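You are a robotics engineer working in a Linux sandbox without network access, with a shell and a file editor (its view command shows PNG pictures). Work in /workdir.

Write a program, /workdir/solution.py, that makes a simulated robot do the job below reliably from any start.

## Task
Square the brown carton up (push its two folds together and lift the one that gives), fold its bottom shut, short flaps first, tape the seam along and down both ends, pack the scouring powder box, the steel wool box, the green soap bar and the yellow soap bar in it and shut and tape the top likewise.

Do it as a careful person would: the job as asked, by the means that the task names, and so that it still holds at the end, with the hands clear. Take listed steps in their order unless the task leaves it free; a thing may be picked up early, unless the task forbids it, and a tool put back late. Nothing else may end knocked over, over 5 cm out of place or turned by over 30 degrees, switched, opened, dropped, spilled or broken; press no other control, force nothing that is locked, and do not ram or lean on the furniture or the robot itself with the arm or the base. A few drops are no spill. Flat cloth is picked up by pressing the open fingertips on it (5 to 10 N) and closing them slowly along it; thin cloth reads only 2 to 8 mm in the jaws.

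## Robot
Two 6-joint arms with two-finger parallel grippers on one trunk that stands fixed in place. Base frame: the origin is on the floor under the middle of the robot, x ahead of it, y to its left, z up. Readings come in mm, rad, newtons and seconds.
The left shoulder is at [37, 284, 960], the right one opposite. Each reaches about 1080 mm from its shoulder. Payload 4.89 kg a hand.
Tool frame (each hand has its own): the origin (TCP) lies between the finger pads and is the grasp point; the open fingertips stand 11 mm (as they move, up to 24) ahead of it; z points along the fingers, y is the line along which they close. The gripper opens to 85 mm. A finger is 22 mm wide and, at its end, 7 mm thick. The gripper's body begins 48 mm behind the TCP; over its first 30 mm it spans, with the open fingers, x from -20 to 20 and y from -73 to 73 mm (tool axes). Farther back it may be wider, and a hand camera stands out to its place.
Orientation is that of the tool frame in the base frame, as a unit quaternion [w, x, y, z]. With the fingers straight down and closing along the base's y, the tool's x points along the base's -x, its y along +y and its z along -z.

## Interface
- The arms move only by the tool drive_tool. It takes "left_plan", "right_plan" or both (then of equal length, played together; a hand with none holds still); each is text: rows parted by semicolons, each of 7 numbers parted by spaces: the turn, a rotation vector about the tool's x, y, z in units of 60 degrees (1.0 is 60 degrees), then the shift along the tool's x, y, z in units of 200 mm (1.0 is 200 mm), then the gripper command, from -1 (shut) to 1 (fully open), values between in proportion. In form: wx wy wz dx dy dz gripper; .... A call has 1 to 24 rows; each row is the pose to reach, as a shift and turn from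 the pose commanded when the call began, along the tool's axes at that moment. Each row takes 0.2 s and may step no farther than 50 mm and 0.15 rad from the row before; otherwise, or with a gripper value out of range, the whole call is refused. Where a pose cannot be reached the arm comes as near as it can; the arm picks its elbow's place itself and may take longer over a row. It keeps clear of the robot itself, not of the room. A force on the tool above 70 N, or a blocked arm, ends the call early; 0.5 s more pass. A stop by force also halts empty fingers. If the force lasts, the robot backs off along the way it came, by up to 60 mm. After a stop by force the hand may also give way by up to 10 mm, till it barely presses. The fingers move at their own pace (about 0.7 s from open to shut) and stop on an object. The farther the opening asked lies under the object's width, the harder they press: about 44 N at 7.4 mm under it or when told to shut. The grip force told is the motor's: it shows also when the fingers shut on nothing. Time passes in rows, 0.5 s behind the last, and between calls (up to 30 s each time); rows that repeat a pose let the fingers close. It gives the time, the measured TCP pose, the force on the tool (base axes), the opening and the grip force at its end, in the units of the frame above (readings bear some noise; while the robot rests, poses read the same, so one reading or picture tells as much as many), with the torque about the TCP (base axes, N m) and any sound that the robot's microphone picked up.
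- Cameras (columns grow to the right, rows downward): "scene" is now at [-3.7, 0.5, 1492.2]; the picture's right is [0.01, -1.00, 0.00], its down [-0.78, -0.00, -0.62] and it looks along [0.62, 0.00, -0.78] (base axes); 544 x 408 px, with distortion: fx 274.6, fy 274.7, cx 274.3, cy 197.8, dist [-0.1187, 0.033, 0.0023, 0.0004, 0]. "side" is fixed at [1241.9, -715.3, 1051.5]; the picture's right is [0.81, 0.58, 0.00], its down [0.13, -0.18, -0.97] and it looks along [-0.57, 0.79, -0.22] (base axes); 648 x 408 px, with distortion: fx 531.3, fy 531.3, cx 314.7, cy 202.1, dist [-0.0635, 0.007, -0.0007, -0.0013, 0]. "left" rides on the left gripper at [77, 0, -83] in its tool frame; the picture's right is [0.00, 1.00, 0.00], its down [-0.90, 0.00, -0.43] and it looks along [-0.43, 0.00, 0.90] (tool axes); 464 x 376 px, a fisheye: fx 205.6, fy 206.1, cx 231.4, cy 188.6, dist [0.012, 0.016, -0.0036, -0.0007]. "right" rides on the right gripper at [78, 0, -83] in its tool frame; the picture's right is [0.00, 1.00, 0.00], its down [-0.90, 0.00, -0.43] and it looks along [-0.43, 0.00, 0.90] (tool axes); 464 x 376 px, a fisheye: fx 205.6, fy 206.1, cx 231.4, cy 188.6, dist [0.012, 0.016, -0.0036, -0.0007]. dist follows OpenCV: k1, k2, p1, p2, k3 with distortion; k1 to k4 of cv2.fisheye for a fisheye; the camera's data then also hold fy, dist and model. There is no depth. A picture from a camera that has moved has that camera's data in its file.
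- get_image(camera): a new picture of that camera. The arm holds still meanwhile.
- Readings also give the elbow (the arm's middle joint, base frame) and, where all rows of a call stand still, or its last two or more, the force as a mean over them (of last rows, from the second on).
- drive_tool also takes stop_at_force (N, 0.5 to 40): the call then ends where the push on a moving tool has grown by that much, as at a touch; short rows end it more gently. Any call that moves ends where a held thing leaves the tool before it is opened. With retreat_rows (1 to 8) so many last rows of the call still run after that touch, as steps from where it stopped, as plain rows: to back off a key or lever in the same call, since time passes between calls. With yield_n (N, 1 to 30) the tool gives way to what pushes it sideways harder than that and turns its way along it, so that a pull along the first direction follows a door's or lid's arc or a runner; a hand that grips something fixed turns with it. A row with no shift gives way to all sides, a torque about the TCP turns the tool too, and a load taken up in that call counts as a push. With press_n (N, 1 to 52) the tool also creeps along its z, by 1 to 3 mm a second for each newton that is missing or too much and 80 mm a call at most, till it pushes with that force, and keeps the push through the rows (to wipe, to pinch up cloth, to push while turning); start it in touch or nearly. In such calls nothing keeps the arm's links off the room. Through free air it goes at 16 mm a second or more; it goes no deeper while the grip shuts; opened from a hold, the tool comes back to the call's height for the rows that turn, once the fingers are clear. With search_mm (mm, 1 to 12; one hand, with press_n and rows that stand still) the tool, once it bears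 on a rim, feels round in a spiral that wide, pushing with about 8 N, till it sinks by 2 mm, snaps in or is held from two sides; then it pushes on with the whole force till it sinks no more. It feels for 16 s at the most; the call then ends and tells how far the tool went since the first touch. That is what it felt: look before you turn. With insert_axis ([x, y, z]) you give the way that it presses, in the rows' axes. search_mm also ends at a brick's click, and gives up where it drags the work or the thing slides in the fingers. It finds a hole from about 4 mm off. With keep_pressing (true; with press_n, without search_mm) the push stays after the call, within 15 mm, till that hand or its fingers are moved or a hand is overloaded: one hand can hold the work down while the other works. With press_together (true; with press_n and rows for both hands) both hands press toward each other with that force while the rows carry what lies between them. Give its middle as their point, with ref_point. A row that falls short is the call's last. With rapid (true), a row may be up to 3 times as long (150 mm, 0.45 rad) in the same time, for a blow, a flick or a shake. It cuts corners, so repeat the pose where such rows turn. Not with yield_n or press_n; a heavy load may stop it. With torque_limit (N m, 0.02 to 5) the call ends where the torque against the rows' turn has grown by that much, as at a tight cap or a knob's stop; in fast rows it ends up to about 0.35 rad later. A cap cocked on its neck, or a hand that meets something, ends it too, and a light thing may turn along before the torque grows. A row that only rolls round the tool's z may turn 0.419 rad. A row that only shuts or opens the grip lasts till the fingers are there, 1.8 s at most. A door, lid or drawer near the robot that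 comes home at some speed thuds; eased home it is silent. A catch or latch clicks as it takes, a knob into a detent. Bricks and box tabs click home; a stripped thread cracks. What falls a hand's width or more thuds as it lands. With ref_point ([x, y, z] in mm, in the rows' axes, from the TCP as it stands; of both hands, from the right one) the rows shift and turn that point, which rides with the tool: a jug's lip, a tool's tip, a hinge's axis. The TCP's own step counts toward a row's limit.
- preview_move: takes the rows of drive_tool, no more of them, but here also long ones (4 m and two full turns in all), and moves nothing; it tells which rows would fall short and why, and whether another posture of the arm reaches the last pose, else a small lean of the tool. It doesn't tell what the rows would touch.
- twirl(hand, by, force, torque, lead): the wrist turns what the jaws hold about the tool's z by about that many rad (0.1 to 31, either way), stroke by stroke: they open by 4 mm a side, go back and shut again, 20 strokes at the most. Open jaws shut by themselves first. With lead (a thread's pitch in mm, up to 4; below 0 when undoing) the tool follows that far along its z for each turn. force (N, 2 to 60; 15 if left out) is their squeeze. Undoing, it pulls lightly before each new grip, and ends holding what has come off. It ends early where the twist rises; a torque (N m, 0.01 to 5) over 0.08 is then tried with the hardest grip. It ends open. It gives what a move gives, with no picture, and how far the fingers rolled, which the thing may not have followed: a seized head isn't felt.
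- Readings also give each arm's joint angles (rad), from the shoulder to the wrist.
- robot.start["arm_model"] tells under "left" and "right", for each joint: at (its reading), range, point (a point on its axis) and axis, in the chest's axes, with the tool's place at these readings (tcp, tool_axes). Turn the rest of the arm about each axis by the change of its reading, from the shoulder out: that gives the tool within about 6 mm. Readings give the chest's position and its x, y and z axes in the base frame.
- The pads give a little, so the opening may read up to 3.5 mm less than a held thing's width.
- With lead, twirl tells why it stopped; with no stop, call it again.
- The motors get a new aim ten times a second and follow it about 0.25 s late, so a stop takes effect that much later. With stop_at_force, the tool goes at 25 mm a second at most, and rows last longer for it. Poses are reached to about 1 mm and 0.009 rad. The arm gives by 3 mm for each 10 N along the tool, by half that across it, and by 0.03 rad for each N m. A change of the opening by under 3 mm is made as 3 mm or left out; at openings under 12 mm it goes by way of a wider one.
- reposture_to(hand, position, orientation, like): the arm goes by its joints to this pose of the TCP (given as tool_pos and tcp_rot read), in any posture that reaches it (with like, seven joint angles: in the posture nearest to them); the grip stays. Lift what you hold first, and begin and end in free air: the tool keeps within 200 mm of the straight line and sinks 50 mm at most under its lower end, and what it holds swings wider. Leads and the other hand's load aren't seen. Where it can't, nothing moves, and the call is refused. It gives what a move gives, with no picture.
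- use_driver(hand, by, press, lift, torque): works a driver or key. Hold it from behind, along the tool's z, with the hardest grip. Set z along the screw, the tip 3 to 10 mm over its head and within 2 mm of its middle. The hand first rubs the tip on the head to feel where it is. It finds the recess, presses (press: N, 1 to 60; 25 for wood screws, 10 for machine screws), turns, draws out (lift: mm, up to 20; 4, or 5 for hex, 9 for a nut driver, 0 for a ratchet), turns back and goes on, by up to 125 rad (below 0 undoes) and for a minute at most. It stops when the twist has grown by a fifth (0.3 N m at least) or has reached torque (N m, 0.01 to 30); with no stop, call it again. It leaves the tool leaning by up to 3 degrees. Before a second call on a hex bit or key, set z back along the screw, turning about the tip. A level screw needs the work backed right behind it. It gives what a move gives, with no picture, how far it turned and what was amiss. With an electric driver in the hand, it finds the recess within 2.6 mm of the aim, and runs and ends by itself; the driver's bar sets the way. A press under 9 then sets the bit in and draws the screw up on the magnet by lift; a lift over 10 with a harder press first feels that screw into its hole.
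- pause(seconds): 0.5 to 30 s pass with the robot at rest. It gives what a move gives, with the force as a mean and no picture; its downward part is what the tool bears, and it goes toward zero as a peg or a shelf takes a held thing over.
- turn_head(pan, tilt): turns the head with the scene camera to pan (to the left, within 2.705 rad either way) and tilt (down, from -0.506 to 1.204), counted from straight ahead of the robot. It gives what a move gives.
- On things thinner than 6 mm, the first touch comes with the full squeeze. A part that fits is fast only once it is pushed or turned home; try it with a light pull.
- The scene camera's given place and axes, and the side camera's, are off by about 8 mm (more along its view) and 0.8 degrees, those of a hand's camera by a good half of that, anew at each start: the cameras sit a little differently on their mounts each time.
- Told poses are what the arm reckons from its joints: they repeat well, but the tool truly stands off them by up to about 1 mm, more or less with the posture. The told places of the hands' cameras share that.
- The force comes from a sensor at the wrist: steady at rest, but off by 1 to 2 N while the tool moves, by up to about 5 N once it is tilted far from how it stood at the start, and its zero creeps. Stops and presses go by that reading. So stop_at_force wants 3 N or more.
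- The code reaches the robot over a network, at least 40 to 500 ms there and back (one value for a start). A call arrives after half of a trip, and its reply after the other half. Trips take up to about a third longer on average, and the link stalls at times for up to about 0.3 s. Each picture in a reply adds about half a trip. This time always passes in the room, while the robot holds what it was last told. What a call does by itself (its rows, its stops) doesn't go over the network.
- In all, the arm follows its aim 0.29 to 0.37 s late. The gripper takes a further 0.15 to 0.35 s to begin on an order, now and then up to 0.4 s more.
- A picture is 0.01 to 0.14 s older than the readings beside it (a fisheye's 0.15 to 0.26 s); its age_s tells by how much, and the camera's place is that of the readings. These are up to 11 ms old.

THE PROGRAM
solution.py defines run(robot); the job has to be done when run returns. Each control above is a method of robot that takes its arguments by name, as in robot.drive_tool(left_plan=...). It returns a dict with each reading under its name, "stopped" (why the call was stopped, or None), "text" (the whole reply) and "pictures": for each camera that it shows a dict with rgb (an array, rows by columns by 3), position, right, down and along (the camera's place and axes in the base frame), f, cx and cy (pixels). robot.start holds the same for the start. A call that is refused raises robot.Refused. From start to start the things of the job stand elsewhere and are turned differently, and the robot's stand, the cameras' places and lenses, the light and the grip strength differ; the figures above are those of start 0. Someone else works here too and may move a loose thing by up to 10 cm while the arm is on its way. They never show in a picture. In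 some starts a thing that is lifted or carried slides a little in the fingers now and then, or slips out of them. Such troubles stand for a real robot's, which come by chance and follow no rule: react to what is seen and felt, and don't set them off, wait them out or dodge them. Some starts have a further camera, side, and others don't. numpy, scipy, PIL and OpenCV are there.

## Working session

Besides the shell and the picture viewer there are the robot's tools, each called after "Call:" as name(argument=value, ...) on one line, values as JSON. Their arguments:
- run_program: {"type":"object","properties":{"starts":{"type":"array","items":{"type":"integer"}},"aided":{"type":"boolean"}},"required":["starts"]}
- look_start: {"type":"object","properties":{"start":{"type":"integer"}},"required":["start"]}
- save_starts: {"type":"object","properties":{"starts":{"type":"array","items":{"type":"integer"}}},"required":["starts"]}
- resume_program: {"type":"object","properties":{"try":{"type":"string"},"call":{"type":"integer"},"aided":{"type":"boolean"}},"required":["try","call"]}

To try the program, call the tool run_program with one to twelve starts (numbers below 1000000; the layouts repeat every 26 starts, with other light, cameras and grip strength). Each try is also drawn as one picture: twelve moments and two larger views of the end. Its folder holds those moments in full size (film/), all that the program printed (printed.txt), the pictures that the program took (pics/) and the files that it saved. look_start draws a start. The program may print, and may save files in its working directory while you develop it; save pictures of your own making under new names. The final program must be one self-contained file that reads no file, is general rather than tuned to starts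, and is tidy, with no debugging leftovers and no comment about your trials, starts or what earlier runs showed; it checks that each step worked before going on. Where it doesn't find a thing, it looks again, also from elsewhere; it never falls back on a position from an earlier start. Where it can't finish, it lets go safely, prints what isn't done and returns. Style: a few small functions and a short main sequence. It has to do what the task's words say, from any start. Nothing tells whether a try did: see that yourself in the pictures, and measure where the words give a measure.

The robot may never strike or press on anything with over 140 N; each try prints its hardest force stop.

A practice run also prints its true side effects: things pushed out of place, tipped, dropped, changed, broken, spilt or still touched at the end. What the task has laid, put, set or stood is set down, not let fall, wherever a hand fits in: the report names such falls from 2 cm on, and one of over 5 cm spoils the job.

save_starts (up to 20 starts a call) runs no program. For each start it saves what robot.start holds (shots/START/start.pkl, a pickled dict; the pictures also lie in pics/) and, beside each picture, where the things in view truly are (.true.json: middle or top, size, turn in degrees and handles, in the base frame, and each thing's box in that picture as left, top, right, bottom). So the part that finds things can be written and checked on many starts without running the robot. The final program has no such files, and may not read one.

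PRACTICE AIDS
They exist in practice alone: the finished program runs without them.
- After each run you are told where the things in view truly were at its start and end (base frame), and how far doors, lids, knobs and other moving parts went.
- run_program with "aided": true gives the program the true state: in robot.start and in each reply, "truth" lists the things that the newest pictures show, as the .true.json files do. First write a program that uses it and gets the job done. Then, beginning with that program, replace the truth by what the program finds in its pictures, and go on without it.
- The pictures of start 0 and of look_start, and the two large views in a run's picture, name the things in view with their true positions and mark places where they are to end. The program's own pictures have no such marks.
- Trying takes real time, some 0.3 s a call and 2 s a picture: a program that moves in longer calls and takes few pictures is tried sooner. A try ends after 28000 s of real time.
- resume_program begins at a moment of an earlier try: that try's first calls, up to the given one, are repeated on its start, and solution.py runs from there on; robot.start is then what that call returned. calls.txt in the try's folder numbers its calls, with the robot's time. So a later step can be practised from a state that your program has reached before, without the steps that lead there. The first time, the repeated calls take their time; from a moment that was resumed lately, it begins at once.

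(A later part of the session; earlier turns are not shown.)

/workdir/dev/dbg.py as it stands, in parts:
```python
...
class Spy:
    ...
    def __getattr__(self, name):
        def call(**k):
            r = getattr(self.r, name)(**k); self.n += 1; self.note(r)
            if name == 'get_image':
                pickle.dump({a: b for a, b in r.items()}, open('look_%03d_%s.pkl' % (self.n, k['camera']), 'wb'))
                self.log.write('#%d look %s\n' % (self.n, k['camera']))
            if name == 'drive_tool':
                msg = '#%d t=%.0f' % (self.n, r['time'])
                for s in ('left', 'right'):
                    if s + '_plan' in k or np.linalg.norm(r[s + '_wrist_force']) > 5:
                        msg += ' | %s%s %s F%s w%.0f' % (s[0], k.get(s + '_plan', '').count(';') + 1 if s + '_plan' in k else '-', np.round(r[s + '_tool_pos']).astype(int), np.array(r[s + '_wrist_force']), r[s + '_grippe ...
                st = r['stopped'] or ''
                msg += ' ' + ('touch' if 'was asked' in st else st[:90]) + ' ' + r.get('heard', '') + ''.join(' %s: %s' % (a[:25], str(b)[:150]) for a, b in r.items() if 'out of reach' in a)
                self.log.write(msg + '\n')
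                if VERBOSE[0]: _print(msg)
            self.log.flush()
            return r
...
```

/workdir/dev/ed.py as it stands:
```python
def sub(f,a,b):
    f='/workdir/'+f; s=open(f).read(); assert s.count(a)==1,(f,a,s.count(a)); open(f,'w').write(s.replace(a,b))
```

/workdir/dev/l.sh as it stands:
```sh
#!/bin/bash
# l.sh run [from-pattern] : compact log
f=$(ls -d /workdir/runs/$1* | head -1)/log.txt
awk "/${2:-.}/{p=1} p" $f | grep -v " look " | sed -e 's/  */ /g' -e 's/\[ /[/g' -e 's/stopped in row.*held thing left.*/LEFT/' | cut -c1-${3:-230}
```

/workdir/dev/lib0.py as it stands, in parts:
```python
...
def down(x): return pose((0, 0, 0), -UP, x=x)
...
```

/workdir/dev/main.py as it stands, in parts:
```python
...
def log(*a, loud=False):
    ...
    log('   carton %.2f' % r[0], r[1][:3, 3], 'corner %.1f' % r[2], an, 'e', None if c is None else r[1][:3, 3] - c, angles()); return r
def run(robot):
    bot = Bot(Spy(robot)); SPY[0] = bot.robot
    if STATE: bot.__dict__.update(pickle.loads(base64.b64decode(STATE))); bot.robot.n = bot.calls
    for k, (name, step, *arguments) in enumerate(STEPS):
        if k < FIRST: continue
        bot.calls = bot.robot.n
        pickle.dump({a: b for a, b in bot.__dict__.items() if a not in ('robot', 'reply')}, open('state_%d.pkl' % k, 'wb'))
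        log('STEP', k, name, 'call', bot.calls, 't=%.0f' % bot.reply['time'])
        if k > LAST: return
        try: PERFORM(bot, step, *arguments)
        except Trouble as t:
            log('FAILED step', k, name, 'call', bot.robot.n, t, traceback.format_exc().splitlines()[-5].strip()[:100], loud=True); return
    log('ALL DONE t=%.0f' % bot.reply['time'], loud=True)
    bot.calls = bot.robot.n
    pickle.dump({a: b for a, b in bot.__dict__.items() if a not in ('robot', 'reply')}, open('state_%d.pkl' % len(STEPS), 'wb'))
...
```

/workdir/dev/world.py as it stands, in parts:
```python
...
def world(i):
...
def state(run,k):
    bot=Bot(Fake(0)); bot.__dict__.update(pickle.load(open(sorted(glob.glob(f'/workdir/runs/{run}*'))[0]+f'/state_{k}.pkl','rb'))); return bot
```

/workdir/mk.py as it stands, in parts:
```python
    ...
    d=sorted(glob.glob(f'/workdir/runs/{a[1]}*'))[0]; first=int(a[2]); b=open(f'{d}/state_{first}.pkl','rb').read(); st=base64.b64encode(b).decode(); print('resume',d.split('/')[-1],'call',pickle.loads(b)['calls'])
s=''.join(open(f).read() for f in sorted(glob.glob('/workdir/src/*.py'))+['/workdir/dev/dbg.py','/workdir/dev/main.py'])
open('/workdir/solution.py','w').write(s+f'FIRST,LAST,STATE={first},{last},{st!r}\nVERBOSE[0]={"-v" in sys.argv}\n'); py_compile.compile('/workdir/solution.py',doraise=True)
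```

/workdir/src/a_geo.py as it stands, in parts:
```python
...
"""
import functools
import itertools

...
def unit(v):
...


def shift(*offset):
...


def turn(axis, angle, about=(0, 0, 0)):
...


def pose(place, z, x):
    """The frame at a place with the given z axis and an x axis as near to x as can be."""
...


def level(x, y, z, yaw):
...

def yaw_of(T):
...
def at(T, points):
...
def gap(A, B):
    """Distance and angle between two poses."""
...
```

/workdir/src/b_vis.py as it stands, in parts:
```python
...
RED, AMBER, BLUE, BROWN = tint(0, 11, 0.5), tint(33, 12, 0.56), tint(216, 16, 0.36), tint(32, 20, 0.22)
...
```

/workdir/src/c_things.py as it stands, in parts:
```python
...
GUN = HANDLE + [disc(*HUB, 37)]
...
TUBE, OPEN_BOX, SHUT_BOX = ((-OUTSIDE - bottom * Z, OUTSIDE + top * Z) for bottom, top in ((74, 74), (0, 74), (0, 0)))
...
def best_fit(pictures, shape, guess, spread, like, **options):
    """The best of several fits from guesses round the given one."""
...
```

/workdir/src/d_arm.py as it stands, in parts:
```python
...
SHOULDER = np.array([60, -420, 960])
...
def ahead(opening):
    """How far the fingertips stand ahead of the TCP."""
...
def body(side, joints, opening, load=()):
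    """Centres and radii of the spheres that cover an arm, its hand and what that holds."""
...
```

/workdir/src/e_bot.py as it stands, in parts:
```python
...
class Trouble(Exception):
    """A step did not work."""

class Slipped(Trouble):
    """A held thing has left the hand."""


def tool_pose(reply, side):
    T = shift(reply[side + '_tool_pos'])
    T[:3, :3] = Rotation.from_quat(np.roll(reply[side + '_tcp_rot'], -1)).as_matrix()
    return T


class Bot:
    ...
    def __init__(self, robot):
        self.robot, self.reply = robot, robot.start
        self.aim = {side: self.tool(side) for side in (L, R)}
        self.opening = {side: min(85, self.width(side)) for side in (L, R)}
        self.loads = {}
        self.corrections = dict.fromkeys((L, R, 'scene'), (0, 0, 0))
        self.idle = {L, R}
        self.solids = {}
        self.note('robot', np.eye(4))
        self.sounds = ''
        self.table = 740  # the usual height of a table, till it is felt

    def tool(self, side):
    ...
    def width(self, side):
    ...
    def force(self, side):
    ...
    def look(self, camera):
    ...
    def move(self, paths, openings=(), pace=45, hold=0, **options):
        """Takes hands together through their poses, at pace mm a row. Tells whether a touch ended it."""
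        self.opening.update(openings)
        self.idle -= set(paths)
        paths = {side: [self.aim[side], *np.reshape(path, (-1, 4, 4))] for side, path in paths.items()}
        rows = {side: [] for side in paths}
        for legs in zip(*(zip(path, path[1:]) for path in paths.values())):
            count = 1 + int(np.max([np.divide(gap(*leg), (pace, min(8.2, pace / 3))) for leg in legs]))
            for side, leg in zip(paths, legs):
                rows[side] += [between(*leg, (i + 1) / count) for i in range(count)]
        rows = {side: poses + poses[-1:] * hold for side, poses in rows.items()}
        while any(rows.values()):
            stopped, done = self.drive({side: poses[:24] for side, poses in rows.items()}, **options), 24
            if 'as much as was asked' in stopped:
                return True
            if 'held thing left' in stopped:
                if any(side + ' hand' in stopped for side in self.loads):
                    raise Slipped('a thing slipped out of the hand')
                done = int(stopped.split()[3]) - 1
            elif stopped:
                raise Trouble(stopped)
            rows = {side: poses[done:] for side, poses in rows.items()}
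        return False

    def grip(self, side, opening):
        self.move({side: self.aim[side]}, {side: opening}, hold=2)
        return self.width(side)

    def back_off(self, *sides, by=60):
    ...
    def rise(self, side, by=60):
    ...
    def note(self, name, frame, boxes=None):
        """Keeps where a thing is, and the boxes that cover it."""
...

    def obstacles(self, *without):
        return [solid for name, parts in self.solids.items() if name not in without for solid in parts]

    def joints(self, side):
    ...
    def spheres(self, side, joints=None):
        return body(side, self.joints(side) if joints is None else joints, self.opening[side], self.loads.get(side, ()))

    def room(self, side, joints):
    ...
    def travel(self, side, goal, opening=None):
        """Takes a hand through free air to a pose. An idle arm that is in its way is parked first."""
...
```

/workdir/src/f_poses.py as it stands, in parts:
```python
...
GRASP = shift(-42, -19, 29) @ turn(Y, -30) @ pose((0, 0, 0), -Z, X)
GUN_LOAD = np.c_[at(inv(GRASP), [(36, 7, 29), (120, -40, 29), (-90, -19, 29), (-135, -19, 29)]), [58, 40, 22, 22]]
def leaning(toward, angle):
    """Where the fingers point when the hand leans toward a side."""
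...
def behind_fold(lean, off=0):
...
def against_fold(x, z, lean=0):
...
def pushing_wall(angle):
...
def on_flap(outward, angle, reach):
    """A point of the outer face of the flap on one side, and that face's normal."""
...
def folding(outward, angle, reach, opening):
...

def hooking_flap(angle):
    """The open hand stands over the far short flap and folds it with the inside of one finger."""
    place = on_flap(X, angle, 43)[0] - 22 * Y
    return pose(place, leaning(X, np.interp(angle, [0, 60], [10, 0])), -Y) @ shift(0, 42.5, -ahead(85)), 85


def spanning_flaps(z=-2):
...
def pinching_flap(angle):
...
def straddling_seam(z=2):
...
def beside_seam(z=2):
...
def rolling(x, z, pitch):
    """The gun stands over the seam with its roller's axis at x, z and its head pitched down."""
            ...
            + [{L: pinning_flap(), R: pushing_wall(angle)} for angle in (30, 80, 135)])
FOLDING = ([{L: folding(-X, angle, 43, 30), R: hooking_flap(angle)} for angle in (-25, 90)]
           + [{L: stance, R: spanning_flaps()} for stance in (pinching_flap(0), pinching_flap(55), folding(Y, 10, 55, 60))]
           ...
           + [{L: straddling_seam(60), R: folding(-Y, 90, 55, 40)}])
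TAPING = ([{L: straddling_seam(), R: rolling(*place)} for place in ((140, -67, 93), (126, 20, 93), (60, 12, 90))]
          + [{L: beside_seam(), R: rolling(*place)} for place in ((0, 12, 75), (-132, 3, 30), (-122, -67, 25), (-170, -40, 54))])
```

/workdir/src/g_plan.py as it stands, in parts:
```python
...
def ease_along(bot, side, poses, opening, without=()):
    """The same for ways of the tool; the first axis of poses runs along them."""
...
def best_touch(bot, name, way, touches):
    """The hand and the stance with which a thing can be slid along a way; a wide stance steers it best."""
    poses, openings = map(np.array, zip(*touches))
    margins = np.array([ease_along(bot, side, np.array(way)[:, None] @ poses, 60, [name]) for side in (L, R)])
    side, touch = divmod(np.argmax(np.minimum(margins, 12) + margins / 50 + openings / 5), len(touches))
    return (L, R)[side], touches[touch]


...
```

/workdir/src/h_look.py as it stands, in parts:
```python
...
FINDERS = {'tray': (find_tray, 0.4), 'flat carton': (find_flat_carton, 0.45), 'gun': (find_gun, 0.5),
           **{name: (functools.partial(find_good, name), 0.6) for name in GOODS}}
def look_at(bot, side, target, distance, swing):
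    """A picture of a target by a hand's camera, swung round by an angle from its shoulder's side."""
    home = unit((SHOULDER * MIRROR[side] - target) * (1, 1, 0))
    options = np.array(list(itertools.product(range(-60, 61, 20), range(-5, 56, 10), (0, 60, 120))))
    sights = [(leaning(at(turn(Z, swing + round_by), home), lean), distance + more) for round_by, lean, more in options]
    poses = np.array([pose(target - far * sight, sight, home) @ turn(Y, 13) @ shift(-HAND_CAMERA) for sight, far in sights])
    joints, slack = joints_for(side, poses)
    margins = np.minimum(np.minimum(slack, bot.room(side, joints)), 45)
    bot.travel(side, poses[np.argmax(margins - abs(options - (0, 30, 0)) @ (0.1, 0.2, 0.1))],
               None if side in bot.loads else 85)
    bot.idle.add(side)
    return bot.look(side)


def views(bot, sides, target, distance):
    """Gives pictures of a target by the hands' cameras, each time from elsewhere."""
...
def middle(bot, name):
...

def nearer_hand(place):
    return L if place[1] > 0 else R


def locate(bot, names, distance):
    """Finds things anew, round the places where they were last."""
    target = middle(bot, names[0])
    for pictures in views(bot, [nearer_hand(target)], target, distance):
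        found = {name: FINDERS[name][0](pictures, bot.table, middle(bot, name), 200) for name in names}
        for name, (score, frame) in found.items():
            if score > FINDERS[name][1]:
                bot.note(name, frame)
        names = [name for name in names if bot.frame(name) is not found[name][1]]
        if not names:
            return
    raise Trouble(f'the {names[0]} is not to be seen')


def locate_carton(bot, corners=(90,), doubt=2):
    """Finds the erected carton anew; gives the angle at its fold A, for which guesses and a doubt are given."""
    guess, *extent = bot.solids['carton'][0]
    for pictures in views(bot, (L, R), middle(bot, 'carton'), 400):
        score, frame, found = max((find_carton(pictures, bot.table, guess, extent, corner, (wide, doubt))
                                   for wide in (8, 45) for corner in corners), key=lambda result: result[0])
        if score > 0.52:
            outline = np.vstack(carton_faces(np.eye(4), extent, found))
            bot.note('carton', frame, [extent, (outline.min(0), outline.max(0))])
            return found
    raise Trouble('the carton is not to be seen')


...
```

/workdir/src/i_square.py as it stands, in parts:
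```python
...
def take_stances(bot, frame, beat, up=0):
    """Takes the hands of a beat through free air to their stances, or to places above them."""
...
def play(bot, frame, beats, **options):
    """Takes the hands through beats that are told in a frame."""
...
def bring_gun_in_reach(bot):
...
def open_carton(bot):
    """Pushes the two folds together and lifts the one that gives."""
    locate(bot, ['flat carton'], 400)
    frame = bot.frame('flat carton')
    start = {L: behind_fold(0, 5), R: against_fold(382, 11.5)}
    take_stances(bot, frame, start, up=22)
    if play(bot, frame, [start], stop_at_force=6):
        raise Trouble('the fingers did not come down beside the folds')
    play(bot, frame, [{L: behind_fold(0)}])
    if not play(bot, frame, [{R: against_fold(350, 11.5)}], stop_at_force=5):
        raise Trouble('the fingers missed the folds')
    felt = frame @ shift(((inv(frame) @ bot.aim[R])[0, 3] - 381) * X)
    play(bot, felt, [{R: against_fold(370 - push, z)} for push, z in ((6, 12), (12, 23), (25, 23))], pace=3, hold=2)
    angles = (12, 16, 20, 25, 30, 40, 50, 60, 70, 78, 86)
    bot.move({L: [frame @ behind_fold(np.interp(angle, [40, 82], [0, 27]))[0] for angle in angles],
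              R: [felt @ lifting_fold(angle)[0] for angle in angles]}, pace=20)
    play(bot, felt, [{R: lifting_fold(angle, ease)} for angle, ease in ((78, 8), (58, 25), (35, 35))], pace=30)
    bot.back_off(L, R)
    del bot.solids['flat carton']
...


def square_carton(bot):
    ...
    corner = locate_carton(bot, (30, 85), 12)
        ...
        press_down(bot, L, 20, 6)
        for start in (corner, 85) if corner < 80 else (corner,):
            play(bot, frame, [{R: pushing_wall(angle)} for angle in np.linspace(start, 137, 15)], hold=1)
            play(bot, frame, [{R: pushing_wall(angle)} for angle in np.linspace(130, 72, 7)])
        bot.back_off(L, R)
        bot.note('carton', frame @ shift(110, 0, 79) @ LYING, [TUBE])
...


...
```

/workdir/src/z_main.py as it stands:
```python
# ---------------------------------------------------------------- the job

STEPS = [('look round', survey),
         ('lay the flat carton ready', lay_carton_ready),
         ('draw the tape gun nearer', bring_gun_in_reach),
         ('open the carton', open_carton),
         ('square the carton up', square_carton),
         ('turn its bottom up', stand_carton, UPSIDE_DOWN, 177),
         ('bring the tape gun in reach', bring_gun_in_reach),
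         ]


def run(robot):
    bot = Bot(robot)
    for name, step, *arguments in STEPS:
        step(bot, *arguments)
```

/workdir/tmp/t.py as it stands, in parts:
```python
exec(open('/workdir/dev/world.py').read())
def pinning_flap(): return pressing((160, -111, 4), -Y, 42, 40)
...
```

```bash
cd /workdir
cat > tmp/e.py <<'E'
import sys,re; sys.path.insert(0,'/workdir/dev')
from ed import sub
sub('src/f_poses.py','''def hooking_flap(angle):
    """The open hand stands over the far short flap and folds it with the inside of one finger."""
    place = on_flap(X, angle, 43)[0] - 22 * Y
    return pose(place, leaning(X, np.interp(angle, [0, 60], [10, 0])), -Y) @ shift(0, 42.5, -ahead(85)), 85
''','''def folding_short_flaps(angle):
    """The left hand pushes the near flap; the open right hand hooks the far one with the inside of a finger."""
    near, opening = folding(-X, angle + max(angle - 60, 0) / 6, 34, 60)
    far = pose(on_flap(X, angle, 34)[0], leaning(X, np.interp(angle, [0, 60], [10, 0])), -Y)
    return {L: (shift(-22 * Y) @ near, opening), R: (shift(-22 * Y) @ far @ shift(0, 42.5, -ahead(85)), 85)}
''')
sub('src/f_poses.py',"[{L: folding(-X, angle, 43, 30), R: hooking_flap(angle)} for angle in (-25, 90)]","[folding_short_flaps(angle) for angle in (-25, 90)]")
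sub('src/f_poses.py',"((140, -67, 93),","((140, -55, 93),")
sub('src/f_poses.py',"(-122, -67, 25)","(-122, -55, 25)")
sub('src/e_bot.py',"""        return body(side, self.joints(side) if joints is None else joints, self.opening[side], self.loads.get(side, ()))
""","""        load = self.loads[side].spheres if side in self.loads else ()
        return body(side, self.joints(side) if joints is None else joints, self.opening[side], load)
""")
sub('src/e_bot.py',"""def tool_pose(""","""Load = collections.namedtuple('Load', 'name frame grasp spheres')


def tool_pose(""")
sub('src/e_bot.py',"        self.idle = {L, R}\n","        self.idle, self.holding_down = {L, R}, set()\n")
sub('src/a_geo.py',"import functools\n","import collections\nimport functools\n")
sub('src/h_look.py',"""    home = unit((SHOULDER""","""    if side in bot.holding_down:
        return bot.look(side)
    home = unit((SHOULDER""")
sub('src/i_square.py',"{L: behind_fold(0, 5), R: against_fold(382, 11.5)}","{L: behind_fold(0, 9), R: against_fold(385, 11.5)}")
sub('src/i_square.py',"""            play(bot, frame, [{R: pushing_wall(angle)} for angle in np.linspace(start, 137, 15)], hold=1)
            play(bot, frame, [{R: pushing_wall(angle)} for angle in np.linspace(130, 72, 7)])
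""","""            play(bot, frame, [{R: pushing_wall(angle)} for angle in np.linspace(start, 137, 15)], hold=9)
            play(bot, frame, [{R: pushing_wall(angle)} for angle in (130, 120, 110, 103, *range(98, 73, -2))])
""")
sub('src/i_square.py',"for start in (corner, 85) if corner < 80 else (corner,):","for start in (corner, 80, 80):")
sub('src/z_main.py',"""         ]
""","""         ('fold the bottom flaps', fold_flaps),
         ('shut the bottom', shut_flaps, OPEN_BOX),
         ('take the tape gun', take_gun),
         ('tape the bottom', tape_seam),
         ('put the tape gun down', put_back, R),
         ('turn the carton upright', stand_carton, np.eye(4), 103),
         ]
""")
E
python3 tmp/e.py
cat > src/j_seal.py <<'E'
# ---------------------------------------------------------------- folding and taping


def rim_frame(bot):
    """The frame of the carton's upper rim, with x pointing away from the robot."""
    frame = bot.frame('carton')
    return level(*frame[:3, 3] + 50.5 * Z, (yaw_of(frame) + 90) % 180 - 90)


def play_freely(bot, frame, beats, force=6):
    if play(bot, frame, beats, stop_at_force=force):
        raise Trouble('a hand met something where it should move freely')


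def push_flap(bot, side, outward, start, opening):
    """Folds a long flap from outside and stays on it."""
    rim = rim_frame(bot)
    take_stances(bot, rim @ shift(25 * outward), {side: folding(outward, 0, 55, opening)})
    play(bot, rim, [{side: folding(outward, angle, 55, opening)} for angle in np.linspace(start, 96, 10)], pace=8, hold=2)


def fold_flaps(bot):
    """Folds the short flaps and holds them down while the first long flap is folded over them."""
    locate_carton(bot)
    rim = rim_frame(bot)
    take_stances(bot, rim, folding_short_flaps(-25), up=65)
    play_freely(bot, rim, [folding_short_flaps(-25)])
    play(bot, rim, [folding_short_flaps(angle) for angle in np.linspace(-10, 97, 16)], hold=2)
    play(bot, rim, [{R: spanning_flaps(-6)}], pace=5, hold=2)
    bot.back_off(L)
    take_stances(bot, rim @ shift(-45, 0, 20), {L: pinching_flap(0)})
    play_freely(bot, rim, [{L: pinching_flap(0), R: spanning_flaps(-6)}])
    if not 1 < bot.grip(L, 0) < 8:
        raise Trouble('the long flap is not between the fingers')
    play(bot, rim, [{L: pinching_flap(angle)} for angle in range(5, 56, 5)])
    bot.grip(L, 40)
    bot.move({L: rim @ shift(-50, 0, 10) @ pinching_flap(40)[0]})
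    push_flap(bot, L, Y, 10, 60)
    bot.holding_down.add(L)
    bot.rise(R, 100)


def shut_flaps(bot, extent):
    """Folds the second long flap; the left hand then holds both long flaps down."""
    rim = rim_frame(bot)
    play(bot, rim, [{L: folding(Y, 98, 55, 60)}])
    push_flap(bot, R, -Y, 0, 40)
    bot.rise(L, 30)
    bot.move({L: rim @ shift(8 * Y) @ straddling_seam(60)[0]}, {L: 75})
    play(bot, rim, [{L: straddling_seam(-4)}], pace=10, hold=2)
    bot.back_off(R)
    bot.note('carton', bot.frame('carton'), [extent])
    locate_carton(bot)


def take(bot, side, name, grasp, width, squeeze, spheres):
    """Lowers a hand onto a thing, grips it and lifts it."""
    frame = bot.frame(name)
    play_freely(bot, frame, [{side: (grasp, None)}])
    if abs(bot.grip(side, width - squeeze) - width) > 5:
        raise Trouble(f'the {name} is not between the fingers')
    bot.loads[side] = Load(name, frame, grasp, spheres)
    del bot.solids[name]
    bot.move({side: shift(50 * Z) @ bot.aim[side]}, pace=10)


def put_back(bot, side):
    """Sets what a hand holds down where it was taken."""
    name, frame, grasp, _ = bot.loads[side]
    bot.travel(side, shift(40 * Z) @ frame @ grasp)
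    bot.move({side: shift(-10 * Z) @ frame @ grasp}, stop_at_force=8)
    del bot.loads[side]
    bot.grip(side, bot.width(side) + 25)
    bot.rise(side)
    bot.idle.add(side)
    bot.note(name, frame)


def take_gun(bot):
    take_stances(bot, bot.frame('gun'), {R: (GRASP, 50)}, up=50)
    confirm(bot, 'gun', R)
    take_stances(bot, bot.frame('gun'), {R: (GRASP, 50)}, up=45)
    take(bot, R, 'gun', GRASP, 22, 22, GUN_LOAD)


def gun_in_hand(bot):
    """Where the gun sits in the fingers, as the pose of the tool in the gun's frame."""
    def grasp(slide, sag, droop):
        return inv(shift(slide, 0, sag) @ turn(Y, droop, GRASP[:3, 3])) @ GRASP

    picture = bot.look(R)
    score, numbers = best_fit([picture], lambda *numbers: [at(bot.tool(R) @ inv(grasp(*numbers)), f) for f in GUN],
                              np.zeros(3), (4, 2, 4), RED, pitch=4)
    log('   in hand', score, numbers)
    if score < 0.3:
        raise Trouble('the tape gun is not to be seen in the hand')
    return grasp(*numbers)


def roll(bot, poses, way, force, give):
    """Rolls the gun through poses, pressed along a way with a force; it gives by so many mm a newton."""
    bot.move({R: shift(-8 * way) @ poses[0]}, pace=15, hold=3)
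    free, depth = bot.force(R), -3
    for T in poses:
        for _ in range(8):
            bot.move({R: shift(depth * way) @ T}, pace=12, hold=2)
            lack = force - (free - bot.force(R)) @ way
            depth += give * lack
            if lack < 0.15 * force:
                break
        else:
            raise Trouble('the roller does not bear on the carton')


def tape_seam(bot):
    """Lays one strip up the far end, along the seam and down the near end, and cuts it there."""
    def gun(*places):
        return [rim @ rolling(*place)[0] @ inv(GRASP) @ grasp for place in places]

    rim, grasp = rim_frame(bot), GRASP
    play(bot, rim, [{L: straddling_seam(-5)}])
    bot.travel(R, *gun((150, -52, 93)))
    grasp, bot.sounds = gun_in_hand(bot), ''
    roll(bot, gun(*[(128, z, 93) for z in (-52, -37, -22, -7)]), -rim[:3, 0], 5.5, 1)
    bot.move({R: gun((126, 3, 93), (127, 15, 93), (118, 21, 93))}, pace=8)
    roll(bot, gun(*[(x, 14, 90) for x in (104, 82, 60)]), -Z, 8, 0.4)
    bot.back_off(L, by=40)
    play(bot, rim, [{L: beside_seam(30)}], openings={L: 60})
    play(bot, rim, [{L: beside_seam(-6)}], pace=15)
    roll(bot, gun(*[(x, 14, np.interp(x, [-104, 60], [50, 90])) for x in np.linspace(60, -104, 6)]), -Z, 8, 0.4)
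    bot.move({R: gun((-112, 15, 50), (-125, 15, 40), (-132, 3, 30))}, pace=20)
    roll(bot, gun(*[(-128, z, 25) for z in (-9, -24, -39, -52)]), rim[:3, 0], 5.5, 0.8)
    for pitch in (40, 48, 52, 56, 60):
        if 'snap' not in bot.sounds:
            bot.move({R: gun((-124, -52, pitch))})
    bot.move({R: gun((-170, -35, 54))}, pace=15)
    log('   sounds', bot.sounds.count('rip'), bot.sounds.count('snap'))
    bot.holding_down.clear()
    bot.back_off(L)


E
cat > tmp/e.py <<'E'
import sys,re; sys.path.insert(0,'/workdir/dev')
from ed import sub
sub('src/h_look.py','''def locate_carton(''','''def confirm(bot, name, *sides):
    """Looks from where the hands are whether a thing still lies where it was found."""
    find, needed = FINDERS[name]
    score, frame = find([bot.look(side) for side in sides], bot.table, middle(bot, name), 150)
    moved = gap(bot.frame(name), frame)[0]
    if score > needed:
        bot.note(name, frame)
    if score <= needed or moved > 15:
        raise Trouble(f'the {name} is no longer where it was')


def locate_carton(''')
E
python3 tmp/e.py; ./mk.py 11 044_start0 7
```

```text
resume 044_start0 call 125
```

Call:
resume_program(try="044_start0", call=125, aided=true)

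```text
start 0: the program crashed; ended at 406 s after 35 calls; force stops 0; side effects: carton back bottom is still touched; carton front bottom is still touched; tape gun is still touched; picture: runs/045_start0/film.png
truly, at the start (base frame, mm): brown carton middle [721.0, -1.0, 740.0], turned -21.0 degrees; scouring powder box middle [392.0, 129.0, 761.0], turned -12.0 degrees; brown carton inside top [705.0, -42.0, 816.0], turned -21.0 degrees; steel wool box middle [490.0, 111.0, 760.0], turned -8.0 degrees; green soap bar middle [368.0, 8.0, 757.0], turned -9.0 degrees; yellow soap bar middle [467.0, -11.0, 757.0], turned -14.0 degrees; brown carton back bottom flap middle [829.0, -137.0, 749.0], turned to 0.0 degrees (shut 90.0, open 0.0); blue tray middle [429.0, 59.0, 744.0], turned -11.0 degrees; brown carton front bottom flap middle [689.0, -84.0, 740.0], turned to 0.0 degrees (shut 90.0, open 0.0); brown carton right bottom flap middle [863.0, -146.0, 742.0], turned to -0.0 degrees (shut 90.0, open 0.0); brown carton left bottom flap middle [658.0, -67.0, 746.0], turned to 0.0 degrees (shut 90.0, open 0.0); checked towel middle [518.0, 438.0, 763.0], its own corners [[431.0, 485.0, 739.0], [526.0, 427.0, 739.0], [617.0, 388.0, 739.0], [498.0, 525.0, 739.0]], 23% lying open; brown carton left top flap middle [719.0, 91.0, 746.0], turned to 0.0 degrees (shut 90.0, open 0.0); brown carton left wall middle [688.0, 12.0, 746.0], turned to 2.0 degrees (shut 90.0, open 0.0); brown carton front top flap middle [753.0, 82.0, 740.0], turned to 0.0 degrees (shut 90.0, open 0.0); brown carton back wall middle [861.0, -55.0, 749.0], turned to 178.0 degrees (shut 90.0, open 0.0)
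truly, at the end (base frame, mm): brown carton middle [683.0, -87.0, 864.0], turned -24.0 degrees; scouring powder box middle [392.0, 129.0, 761.0], turned -12.0 degrees; brown carton inside top [714.0, -17.0, 909.0], turned -24.0 degrees; steel wool box middle [490.0, 111.0, 760.0], turned -8.0 degrees; green soap bar middle [368.0, 8.0, 757.0], turned -9.0 degrees; yellow soap bar middle [467.0, -11.0, 757.0], turned -14.0 degrees; brown carton left bottom flap middle [646.0, 14.0, 911.0], turned to 89.7 degrees (shut 90.0, open 0.0); red tape gun middle [1003.0, 0.0, 817.0], turned 59.0 degrees; brown carton left wall middle [610.0, 29.0, 864.0], turned to 91.4 degrees (shut 90.0, open 0.0); brown carton back bottom flap middle [727.0, 20.0, 916.0], turned to 89.1 degrees (shut 90.0, open 0.0); brown carton front bottom flap middle [699.0, -53.0, 915.0], turned to 89.5 degrees (shut 90.0, open 0.0); brown carton back wall middle [742.0, 55.0, 864.0], turned to 88.6 degrees (shut 90.0, open 0.0); brown carton right bottom flap middle [780.0, -47.0, 911.0], turned to 89.7 degrees (shut 90.0, open 0.0); brown carton left top flap middle [611.0, 29.0, 779.0], turned to 0.0 degrees (shut 90.0, open 0.0); brown carton right top flap middle [815.0, -62.0, 779.0], turned to 0.0 degrees (shut 90.0, open 0.0); brown carton right wall middle [815.0, -62.0, 864.0], turned to 91.4 degrees (shut 90.0, open 0.0)
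truly, parts that move: brown carton back bottom flap turns from 90 (shut) to 0 (open) degrees: 0 at the start, -0.1 to 90.3 on the way, 89.1 at the end; brown carton front bottom flap turns from 90 (shut) to 0 (open) degrees: 0 at the start, -1.8 to 90.3 on the way, 89.5 at the end; brown carton right bottom flap turns from 90 (shut) to 0 (open) degrees: -0 at the start, -0 to 91.2 on the way, 89.7 at the end; brown carton left bottom flap turns from 90 (shut) to 0 (open) degrees: 0 at the start, 0 to 92.6 on the way, 89.7 at the end; brown carton left top flap turns from 90 (shut) to 0 (open) degrees: 0 at the start, 0 to 0 on the way, 0 at the end; brown carton left wall turns from 90 (shut) to 0 (open) degrees: 2 at the start, 2 to 135 on the way, 91.4 at the end; brown carton front top flap turns from 90 (shut) to 0 (open) degrees: 0 at the start, 0 to 3 on the way, 1.1 at the end; brown carton back wall turns from 90 (shut) to 0 (open) degrees: 178 at the start, 45 to 178 on the way, 88.6 at the end
Traceback (most recent call last):
  File "solution.py", line 1458, in run
    pickle.dump({a: b for a, b in bot.__dict__.items() if a not in ('robot', 'reply')}, open('state_%d.pkl' % k, 'wb'))
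    ~~~~~~~~~~~^^^^^^^^^^^^^^^^^^^^^^^^^^^^^^^^^^^^^^^^^^^^^^^^^^^^^^^^^^^^^^^^^^^^^^^^^^^^^^^^^^^^^^^^^^^^^^^^^^^^^^^^
_pickle.PicklingError: Can't pickle <class '<run_path>.Load'>: import of module '<run_path>' failed
```

```bash
cd /workdir && dev/l.sh 045 "STEP" 170
```

```text
STEP 7 fold the bottom flaps call 125 t=320
#126 t=322 | l9 [604 54 1144] F[0.3 1.7 0.1] w85 
#128 t=324 | r1 [561 -109 1118] F[-0.8 0.1 0.5] w85 
 carton 0.67 [710.3 -17.4 864.7] corner 87.7 88.4 e [3.3 -0.9 0.7] 
 carton 0.67 [710.6 -17.1 864.7] corner 87.4 88.4 e [3.6 -0.6 0.7] 
#130 t=328 | l4 [567 25 1017] F[0.3 1.9 0.4] w60 
#131 t=330 | r7 [781 -74 1024] F[-0.3 -0.3 0.1] w85 
#132 t=333 | l2 [567 26 952] F[0.7 1.3 0.4] w60 | r2 [782 -74 960] F[-0.2 0.1 0.4] w85 
#133 t=337 | l18 [622 0 933] F[-2.6 4. 8.6] w61 | r18 [734 -53 923] F[-0.2 -2. 5.2] w85 
#134 t=340 | l- [622 0 933] F[-2.7 4. 7.8] w61 | r10 [702 -37 922] F[0.6 -0.7 2.4] w85 
#135 t=341 | l2 [592 14 977] F[0.5 0.9 -0.3] w60 
#136 t=345 | l4 [614 113 990] F[0.6 0.7 -0.6] w40 
#137 t=348 | l2 [655 94 970] F[0.3 2. 0. ] w40 | r2 [702 -37 922] F[-0.6 -0.1 4.3] w85 
#138 t=350 | l3 [654 94 970] F[-0.3 -0.5 0.5] w4 
#139 t=353 | l11 [636 53 948] F[1.1 1.2 -0.7] w4 
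#140 t=354 | l3 [636 54 948] F[1.1 3. 0.8] w40 
#141 t=355 | l2 [594 83 967] F[-0.1 1. -0.5] w40 
#142 t=363 | l19 [762 96 986] F[-0.9 1. -0.4] w60 
#143 t=368 | l21 [724 13 938] F[1.3 3.7 6.9] w60 
#144 t=369 | l- [724 12 938] F[0.7 1.7 7.5] w60 | r3 [702 -37 1020] F[-0.3 -0.2 -0.4] w85 
STEP 8 shut the bottom call 144 t=369
#145 t=370 | l1 [725 12 938] F[-1.2 2.3 10.5] w60 
#146 t=374 | l- [725 12 938] F[-1.5 2.2 10.5] w60 | r6 [658 -132 988] F[-0.6 0.7 0.5] w40 
#147 t=380 | l- [725 13 937] F[1.2 4.2 10.5] w61 | r24 [696 -49 940] F[-3.2 -3.4 8.7] w41 
#148 t=381 | l1 [723 12 962] F[0.2 1.5 0.5] w60 | r- [696 -48 940] F[-1.6 -0.2 9. ] w41 
#149 t=384 | l12 [650 20 992] F[0.6 1.2 0. ] w75 | r- [697 -47 940] F[-1.4 0.5 8.9] w41 
#150 t=386 | l9 [648 12 933] F[-0.1 1.7 9.9] w76 | r- [697 -48 940] F[-0.9 0.3 8.4] w41 
#151 t=387 | l- [648 12 933] F[-0.6 1.7 10.6] w76 | r2 [682 -79 985] F[-0.6 1. 0. ] w40 
#153 t=391 | l- [648 12 933] F[0. 1.8 11.1] w76 | r5 [563 -108 1081] F[-0.5 0.3 0.4] w85 
 carton 0.63 [716.3 -20.8 864.7] corner 92.9 91.4 e [3.8 -4.5 0.7] babo=89 bato=2 frbo=90 lebo=90 ribo=90
 carton 0.63 [716.1 -20.6 864.7] corner 92.7 91.4 e [3.6 -4.4 0.7] babo=89 bato=2 frbo=90 lebo=90 ribo=90
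STEP 9 take the tape gun call 154 t=391
#155 t=398 | l- [648 12 934] F[-1.4 1.3 11.4] w76 | r22 [995 -43 817] F[-0.6 0.7 0.5] w50 
 find gun 0.71 (1003 2 58.8) e(0 3 -0.2)
#157 t=399 | l- [648 12 933] F[-1.8 1.7 11.7] w76 | r1 [997 -44 813] F[-0.6 0.8 0.3] w50 
#158 t=402 | l- [648 12 934] F[-1. 1.4 11.6] w76 | r2 [997 -45 767] F[-0.3 0.8 0.5] w50 
#159 t=404 | l- [648 12 934] F[-1.3 1.4 12. ] w76 | r3 [997 -45 767] F[0.7 1.1 0.4] w22 
#160 t=406 | l- [648 12 934] F[-1. 1. 11.3] w76 | r6 [996 -45 818] F[-0.5 0.7 -3.6] w22 
```

```bash
cd /workdir && cat > tmp/e.py <<'E'
import sys,re; sys.path.insert(0,'/workdir/dev')
from ed import sub
s=open('dev/main.py').read()
s=s.replace("{a: b for a, b in bot.__dict__.items() if a not in ('robot', 'reply')}","frozen(bot)")
s=s.replace("def run(robot):","def frozen(bot): return {**{a: b for a, b in bot.__dict__.items() if a not in ('robot', 'reply')}, 'loads': {a: tuple(b) for a, b in bot.loads.items()}}\ndef run(robot):")
s=s.replace("bot.robot.n = bot.calls\n","bot.robot.n = bot.calls; bot.loads = {a: Load(*b) for a, b in bot.loads.items()}\n")
open('dev/main.py','w').write(s)
sub('dev/world.py',"'rb'))); return bot","'rb'))); bot.loads={a:Load(*b) for a,b in bot.loads.items()}; return bot")
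sub('src/f_poses.py',"angle + max(angle - 60, 0) / 6","angle + 0.4 * max(angle - 60, 0)")
sub('src/j_seal.py',"[{R: spanning_flaps(-6)}], pace=5","[{R: spanning_flaps(z)} for z in (-4, -7)], pace=5")
sub('src/j_seal.py',"R: spanning_flaps(-6)}])","R: spanning_flaps(-7)}])")
sub('src/j_seal.py',"straddling_seam(-5)","straddling_seam(-8)")
sub('src/j_seal.py',"folding(Y, 98, 55, 60)","folding(Y, 100, 55, 60)")
E
python3 tmp/e.py; ./mk.py 12 045 9
```

```text
resume 045_start0 call 154
```

Call:
resume_program(try="045_start0", call=154, aided=true)

```text
start 0: the program ran to its end; ended at 405 s after 6 calls; force stops 0; side effects: carton back bottom is still touched; carton front bottom is still touched; picture: runs/046_start0/film.png
truly, at the start (base frame, mm): brown carton middle [721.0, -1.0, 740.0], turned -21.0 degrees; scouring powder box middle [392.0, 129.0, 761.0], turned -12.0 degrees; brown carton inside top [705.0, -42.0, 816.0], turned -21.0 degrees; steel wool box middle [490.0, 111.0, 760.0], turned -8.0 degrees; green soap bar middle [368.0, 8.0, 757.0], turned -9.0 degrees; yellow soap bar middle [467.0, -11.0, 757.0], turned -14.0 degrees; brown carton back bottom flap middle [829.0, -137.0, 749.0], turned to 0.0 degrees (shut 90.0, open 0.0); blue tray middle [429.0, 59.0, 744.0], turned -11.0 degrees; brown carton front bottom flap middle [689.0, -84.0, 740.0], turned to 0.0 degrees (shut 90.0, open 0.0); brown carton right bottom flap middle [863.0, -146.0, 742.0], turned to -0.0 degrees (shut 90.0, open 0.0); brown carton left bottom flap middle [658.0, -67.0, 746.0], turned to 0.0 degrees (shut 90.0, open 0.0); checked towel middle [518.0, 438.0, 763.0], its own corners [[431.0, 485.0, 739.0], [526.0, 427.0, 739.0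], [617.0, 388.0, 739.0], [498.0, 525.0, 739.0]], 23% lying open; brown carton left top flap middle [719.0, 91.0, 746.0], turned to 0.0 degrees (shut 90.0, open 0.0); brown carton left wall middle [688.0, 12.0, 746.0], turned to 2.0 degrees (shut 90.0, open 0.0); brown carton front top flap middle [753.0, 82.0, 740.0], turned to 0.0 degrees (shut 90.0, open 0.0); brown carton back wall middle [861.0, -55.0, 749.0], turned to 178.0 degrees (shut 90.0, open 0.0)
truly, at the end (base frame, mm): brown carton middle [683.0, -87.0, 864.0], turned -24.0 degrees; scouring powder box middle [392.0, 129.0, 761.0], turned -12.0 degrees; steel wool box middle [490.0, 111.0, 760.0], turned -8.0 degrees; green soap bar middle [368.0, 8.0, 757.0], turned -9.0 degrees; yellow soap bar middle [467.0, -11.0, 757.0], turned -14.0 degrees; brown carton left bottom flap middle [646.0, 14.0, 911.0], turned to 89.4 degrees (shut 90.0, open 0.0); brown carton back bottom flap middle [727.0, 20.0, 919.0], turned to 84.0 degrees (shut 90.0, open 0.0); brown carton left wall middle [610.0, 29.0, 864.0], turned to 91.3 degrees (shut 90.0, open 0.0); red tape gun middle [1005.0, -4.0, 767.0], turned 55.0 degrees; brown carton front bottom flap middle [699.0, -53.0, 919.0], turned to 83.6 degrees (shut 90.0, open 0.0); brown carton back wall middle [742.0, 55.0, 864.0], turned to 88.7 degrees (shut 90.0, open 0.0); brown carton right bottom flap middle [780.0, -47.0, 911.0], turned to 89.4 degrees (shut 90.0, open 0.0); brown carton left top flap middle [611.0, 29.0, 779.0], turned to 0.0 degrees (shut 90.0, open 0.0); brown carton right top flap middle [815.0, -62.0, 779.0], turned to 0.0 degrees (shut 90.0, open 0.0); brown carton right wall middle [815.0, -62.0, 864.0], turned to 91.3 degrees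 (shut 90.0, open 0.0); brown carton back top flap middle [742.0, 53.0, 775.0], turned to 2.2 degrees (shut 90.0, open 0.0)
truly, parts that move: brown carton back bottom flap turns from 90 (shut) to 0 (open) degrees: 0 at the start, -0.1 to 90.3 on the way, 84 at the end; brown carton front bottom flap turns from 90 (shut) to 0 (open) degrees: 0 at the start, -1.8 to 90.3 on the way, 83.6 at the end; brown carton right bottom flap turns from 90 (shut) to 0 (open) degrees: -0 at the start, -0 to 91.2 on the way, 89.4 at the end; brown carton left bottom flap turns from 90 (shut) to 0 (open) degrees: 0 at the start, 0 to 92.6 on the way, 89.4 at the end; brown carton left top flap turns from 90 (shut) to 0 (open) degrees: 0 at the start, 0 to 0 on the way, 0 at the end; brown carton left wall turns from 90 (shut) to 0 (open) degrees: 2 at the start, 2 to 91.5 on the way, 91.3 at the end; brown carton front top flap turns from 90 (shut) to 0 (open) degrees: 0 at the start, 0 to 3 on the way, 1.1 at the end; brown carton back wall turns from 90 (shut) to 0 (open) degrees: 178 at the start, 88.5 to 178 on the way, 88.7 at the end
FAILED step 9 take the tape gun call 160 a thing slipped out of the hand bot.move({side: shift(50 * Z) @ bot.aim[side]}, pace=10)
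```

```bash
cd /workdir && dev/l.sh 046 "STEP 10" 170 | sed -e 's/| l- \[[^]]*\] F\[[^ ]* [^ ]* \([^]]*\)\] w[0-9]*/L\1/'
```

```text
(no output)
```

```bash
cd /workdir && dev/l.sh 046 "STEP" 170; tail -3 runs/046*/log.txt | cut -c1-400; tail -3 runs/046*/calls.txt | cut -c1-900
```

```text
STEP 9 take the tape gun call 154 t=391
#155 t=396 | l- [647 12 934] F[-2.1 1.8 12.1] w76 | r22 [995 -43 818] F[-0.7 0.9 0.4] w50 
 find gun 0.71 (1003 2 58.9) e(0 3 -0.1)
#157 t=398 | l- [647 12 934] F[-1.2 1.2 11.4] w76 | r1 [997 -45 812] F[-0.6 0.9 0.5] w50 
#158 t=400 | l- [647 12 934] F[-1.3 1.6 11.5] w76 | r2 [997 -45 767] F[-0.5 0.9 0.6] w50 
#159 t=403 | l- [647 12 934] F[-1.1 1. 11.5] w76 | r3 [997 -45 767] F[0.6 1.1 0.7] w22 
#160 t=405 | l- [647 12 938] F[-0.7 2.4 8.6] w76 | r6 [997 -45 817] F[-0.4 0.5 0. ] w0 LEFT
FAILED step 9 take the tape gun call 160 a thing slipped out of the hand bot.move({side: shift(50 * Z) @ bot.aim[side]}, pace=10)
#159 t=403 | l- [647  12 934] F[-1.1  1.  11.5] w76 | r3 [997 -45 767] F[0.6 1.1 0.7] w22  
#160 t=405 | l- [647  12 938] F[-0.7  2.4  8.6] w76 | r6 [997 -45 817] F[-0.4  0.5  0. ] w0 stopped in row 6 (right hand): the held thing left the tool; the commanded pose is now the 
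FAILED step 9 take the tape gun call 160 a thing slipped out of the hand bot.move({side: shift(50 * Z) @ bot.aim[side]}, pace=10)
158 400.3 s drive_tool
159 402.6 s drive_tool
160 405.1 s drive_tool
```

```bash
cd /workdir && cat > tmp/e.py <<'E'
import sys,re; sys.path.insert(0,'/workdir/dev')
from ed import sub
sub('src/e_bot.py','''class Slipped(Trouble):
    """A held thing has left the hand."""


''','')
sub('src/e_bot.py',"""            if 'as much as was asked' in stopped:
                return True
            if 'held thing left' in stopped:
                if any(side + ' hand' in stopped for side in self.loads):
                    raise Slipped('a thing slipped out of the hand')
                done""","""            self.check_loads(stopped)
            if 'as much as was asked' in stopped:
                return True
            if 'held thing left' in stopped:
                done""")
sub('src/e_bot.py',"""    def grip(self""","""    def check_loads(self, stopped):
        for side, load in list(self.loads.items()):
            empty = self.width(side) < 10 or self.reply[side + '_gripper_force'] < 3
            if empty or 'held thing left' in stopped and side + ' hand' in stopped:
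                del self.loads[side]
                self.note(load.name, shift((self.aim[side] - load.frame @ load.grasp)[:3, 3] * (1, 1, 0)) @ load.frame)
                raise Trouble(f'the {load.name} slipped out of the hand')

    def grip(self""")
sub('src/e_bot.py',"""    def obstacles(self""","""    def free_hands(self):
        return [side for side in (L, R) if side not in self.holding_down and side not in self.loads]

    def obstacles(self""")
sub('src/h_look.py',"""def nearer_hand(place):
    return L if place[1] > 0 else R


""","")
sub('src/h_look.py',"""    for pictures in views(bot, [nearer_hand(target)], target, distance):
""","""    for pictures in views(bot, [bot.free_hands()[0 if target[1] > 0 else -1]], target, distance):
""")
sub('src/g_plan.py',"""    margins = np.array([ease_along(bot, side, np.array(way)[:, None] @ poses, 60, [name]) for side in (L, R)])
    side, touch = divmod(np.argmax(np.minimum(margins, 12) + margins / 50 + openings / 5), len(touches))
    return (L, R)[side], touches[touch]""","""    sides = bot.free_hands()
    margins = np.array([ease_along(bot, side, np.array(way)[:, None] @ poses, 60, [name]) for side in sides])
    hand, touch = divmod(np.argmax(np.minimum(margins, 12) + margins / 50 + openings / 5), len(touches))
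    return sides[hand], touches[touch]""")
sub('src/j_seal.py',"""def take_gun(bot):
""","""def take_gun(bot):
    bring_gun_in_reach(bot)
""")
sub('src/j_seal.py',"""    rim, grasp = rim_frame(bot), GRASP
""","""    rim, grasp = rim_frame(bot), GRASP
    if R not in bot.loads:
        take_gun(bot)
""")
sub('src/z_main.py',"""         ('take the tape gun', take_gun),
""","")
sub('src/z_main.py',"""def run(robot):""",'''def withdraw(bot):
    """Draws the hands back from their work, except one that holds flaps down."""
    for side in {L, R} - bot.idle - bot.holding_down:
        with contextlib.suppress(Trouble):
            if side not in bot.loads:
                bot.grip(side, np.clip(bot.width(side) + 8, 40, 85))
            bot.back_off(side, by=25)
            bot.rise(side, max(0, bot.table + 230 - bot.aim[side][2, 3]))
        bot.idle.add(side)


def perform(bot, step, *arguments):
    """Does a step, and tries it again where it does not work."""
    for _ in range(3):
        try:
            return step(bot, *arguments)
        except Trouble as trouble:
            log('   RETRY', bot.robot.n, step.__name__, trouble, loud=True)
            withdraw(bot)
    return step(bot, *arguments)


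def run(robot):''')
sub('src/a_geo.py',"import functools\n","import contextlib\nimport functools\n")
sub('dev/dbg.py',"w%.0f' % (s[0]","w%.0f%s' % (s[0]")
sub('dev/dbg.py',"r[s + '_gripper_width'])","r[s + '_gripper_width'], 'g%.0f' % r[s + '_gripper_force'] if r[s + '_gripper_force'] > 3 else '')")
E
python3 tmp/e.py; ./mk.py 12 045 9; sed -i "s#| cut -c1#| sed -e 's/| l- \\\\[[^]]*\\\\] F\\\\[[^ ]* [^ ]* \\\\([^]]*\\\\)\\\\] w[0-9g]*/L\\\\1/' | cut -c1#" dev/l.sh; cat dev/l.sh
```

```text
resume 045_start0 call 154
#!/bin/bash
# l.sh run [from-pattern] : compact log
f=$(ls -d /workdir/runs/$1* | head -1)/log.txt
awk "/${2:-.}/{p=1} p" $f | grep -v " look " | sed -e 's/  */ /g' -e 's/\[ /[/g' -e 's/stopped in row.*held thing left.*/LEFT/' | sed -e 's/| l- \[[^]]*\] F\[[^ ]* [^ ]* \([^]]*\)\] w[0-9g]*/L\1/' | cut -c1-${3:-230}
```

Call:
resume_program(try="045_start0", call=154, aided=true)

```text
start 0: the program ran to its end; ended at 642 s after 98 calls; force stops 0; side effects: none; picture: runs/047_start0/film.png
truly, at the start (base frame, mm): brown carton middle [721.0, -1.0, 740.0], turned -21.0 degrees; scouring powder box middle [392.0, 129.0, 761.0], turned -12.0 degrees; brown carton inside top [705.0, -42.0, 816.0], turned -21.0 degrees; steel wool box middle [490.0, 111.0, 760.0], turned -8.0 degrees; green soap bar middle [368.0, 8.0, 757.0], turned -9.0 degrees; yellow soap bar middle [467.0, -11.0, 757.0], turned -14.0 degrees; brown carton back bottom flap middle [829.0, -137.0, 749.0], turned to 0.0 degrees (shut 90.0, open 0.0); blue tray middle [429.0, 59.0, 744.0], turned -11.0 degrees; brown carton front bottom flap middle [689.0, -84.0, 740.0], turned to 0.0 degrees (shut 90.0, open 0.0); brown carton right bottom flap middle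 [863.0, -146.0, 742.0], turned to -0.0 degrees (shut 90.0, open 0.0); brown carton left bottom flap middle [658.0, -67.0, 746.0], turned to 0.0 degrees (shut 90.0, open 0.0); checked towel middle [518.0, 438.0, 763.0], its own corners [[431.0, 485.0, 739.0], [526.0, 427.0, 739.0], [617.0, 388.0, 739.0], [498.0, 525.0, 739.0]], 23% lying open; brown carton left top flap middle [719.0, 91.0, 746.0], turned to 0.0 degrees (shut 90.0, open 0.0); brown carton left wall middle [688.0, 12.0, 746.0], turned to 2.0 degrees (shut 90.0, open 0.0); brown carton front top flap middle [753.0, 82.0, 740.0], turned to 0.0 degrees (shut 90.0, open 0.0); brown carton back wall middle [861.0, -55.0, 749.0], turned to 178.0 degrees (shut 90.0, open 0.0)
truly, at the end (base frame, mm): brown carton middle [696.0, -113.0, 790.0], turned 153.0 degrees; scouring powder box middle [392.0, 129.0, 761.0], turned -12.0 degrees; brown carton inside top [731.0, -45.0, 746.0], turned 153.0 degrees; steel wool box middle [490.0, 111.0, 760.0], turned -8.0 degrees; green soap bar middle [368.0, 8.0, 757.0], turned -9.0 degrees; yellow soap bar middle [467.0, -11.0, 757.0], turned -14.0 degrees; brown carton front top flap middle [696.0, -113.0, 879.0], turned to 0.6 degrees (shut 90.0, open 0.0); brown carton right top flap middle [633.0, 6.0, 875.0], turned to 0.2 degrees (shut 90.0, open 0.0); brown carton back top flap middle [769.0, 21.0, 879.0], turned to 1.1 degrees (shut 90.0, open 0.0); brown carton left top flap middle [832.0, -97.0, 875.0], turned to 0.0 degrees (shut 90.0, open 0.0); brown carton right wall middle [633.0, 6.0, 790.0], turned to 91.3 degrees (shut 90.0, open 0.0); brown carton back wall middle [770.0, 22.0, 790.0], turned to 88.7 degrees (shut 90.0, open 0.0); brown carton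 right bottom flap middle [667.0, -12.0, 743.0], turned to 89.9 degrees (shut 90.0, open 0.0); brown carton front bottom flap middle [713.0, -79.0, 740.0], turned to 90.2 degrees (shut 90.0, open 0.0); brown carton left wall middle [832.0, -97.0, 790.0], turned to 91.3 degrees (shut 90.0, open 0.0); brown carton back bottom flap middle [752.0, -12.0, 740.0], turned to 90.2 degrees (shut 90.0, open 0.0)
truly, parts that move: brown carton back bottom flap turns from 90 (shut) to 0 (open) degrees: 0 at the start, 0 to 90.3 on the way, 90.2 at the end; brown carton front bottom flap turns from 90 (shut) to 0 (open) degrees: 0 at the start, 0 to 90.3 on the way, 90.2 at the end; brown carton right bottom flap turns from 90 (shut) to 0 (open) degrees: -0 at the start, -0 to 90 on the way, 89.9 at the end; brown carton left bottom flap turns from 90 (shut) to 0 (open) degrees: 0 at the start, 0 to 90 on the way, 89.9 at the end; brown carton left top flap turns from 90 (shut) to 0 (open) degrees: 0 at the start, 0 to 0 on the way, 0 at the end; brown carton left wall turns from 90 (shut) to 0 (open) degrees: 2 at the start, 2 to 91.4 on the way, 91.3 at the end; brown carton front top flap turns from 90 (shut) to 0 (open) degrees: 0 at the start, 0 to 1.2 on the way, 0.6 at the end; brown carton back wall turns from 90 (shut) to 0 (open) degrees: 178 at the start, 88.6 to 178 on the way, 88.7 at the end
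ALL DONE t=642
```

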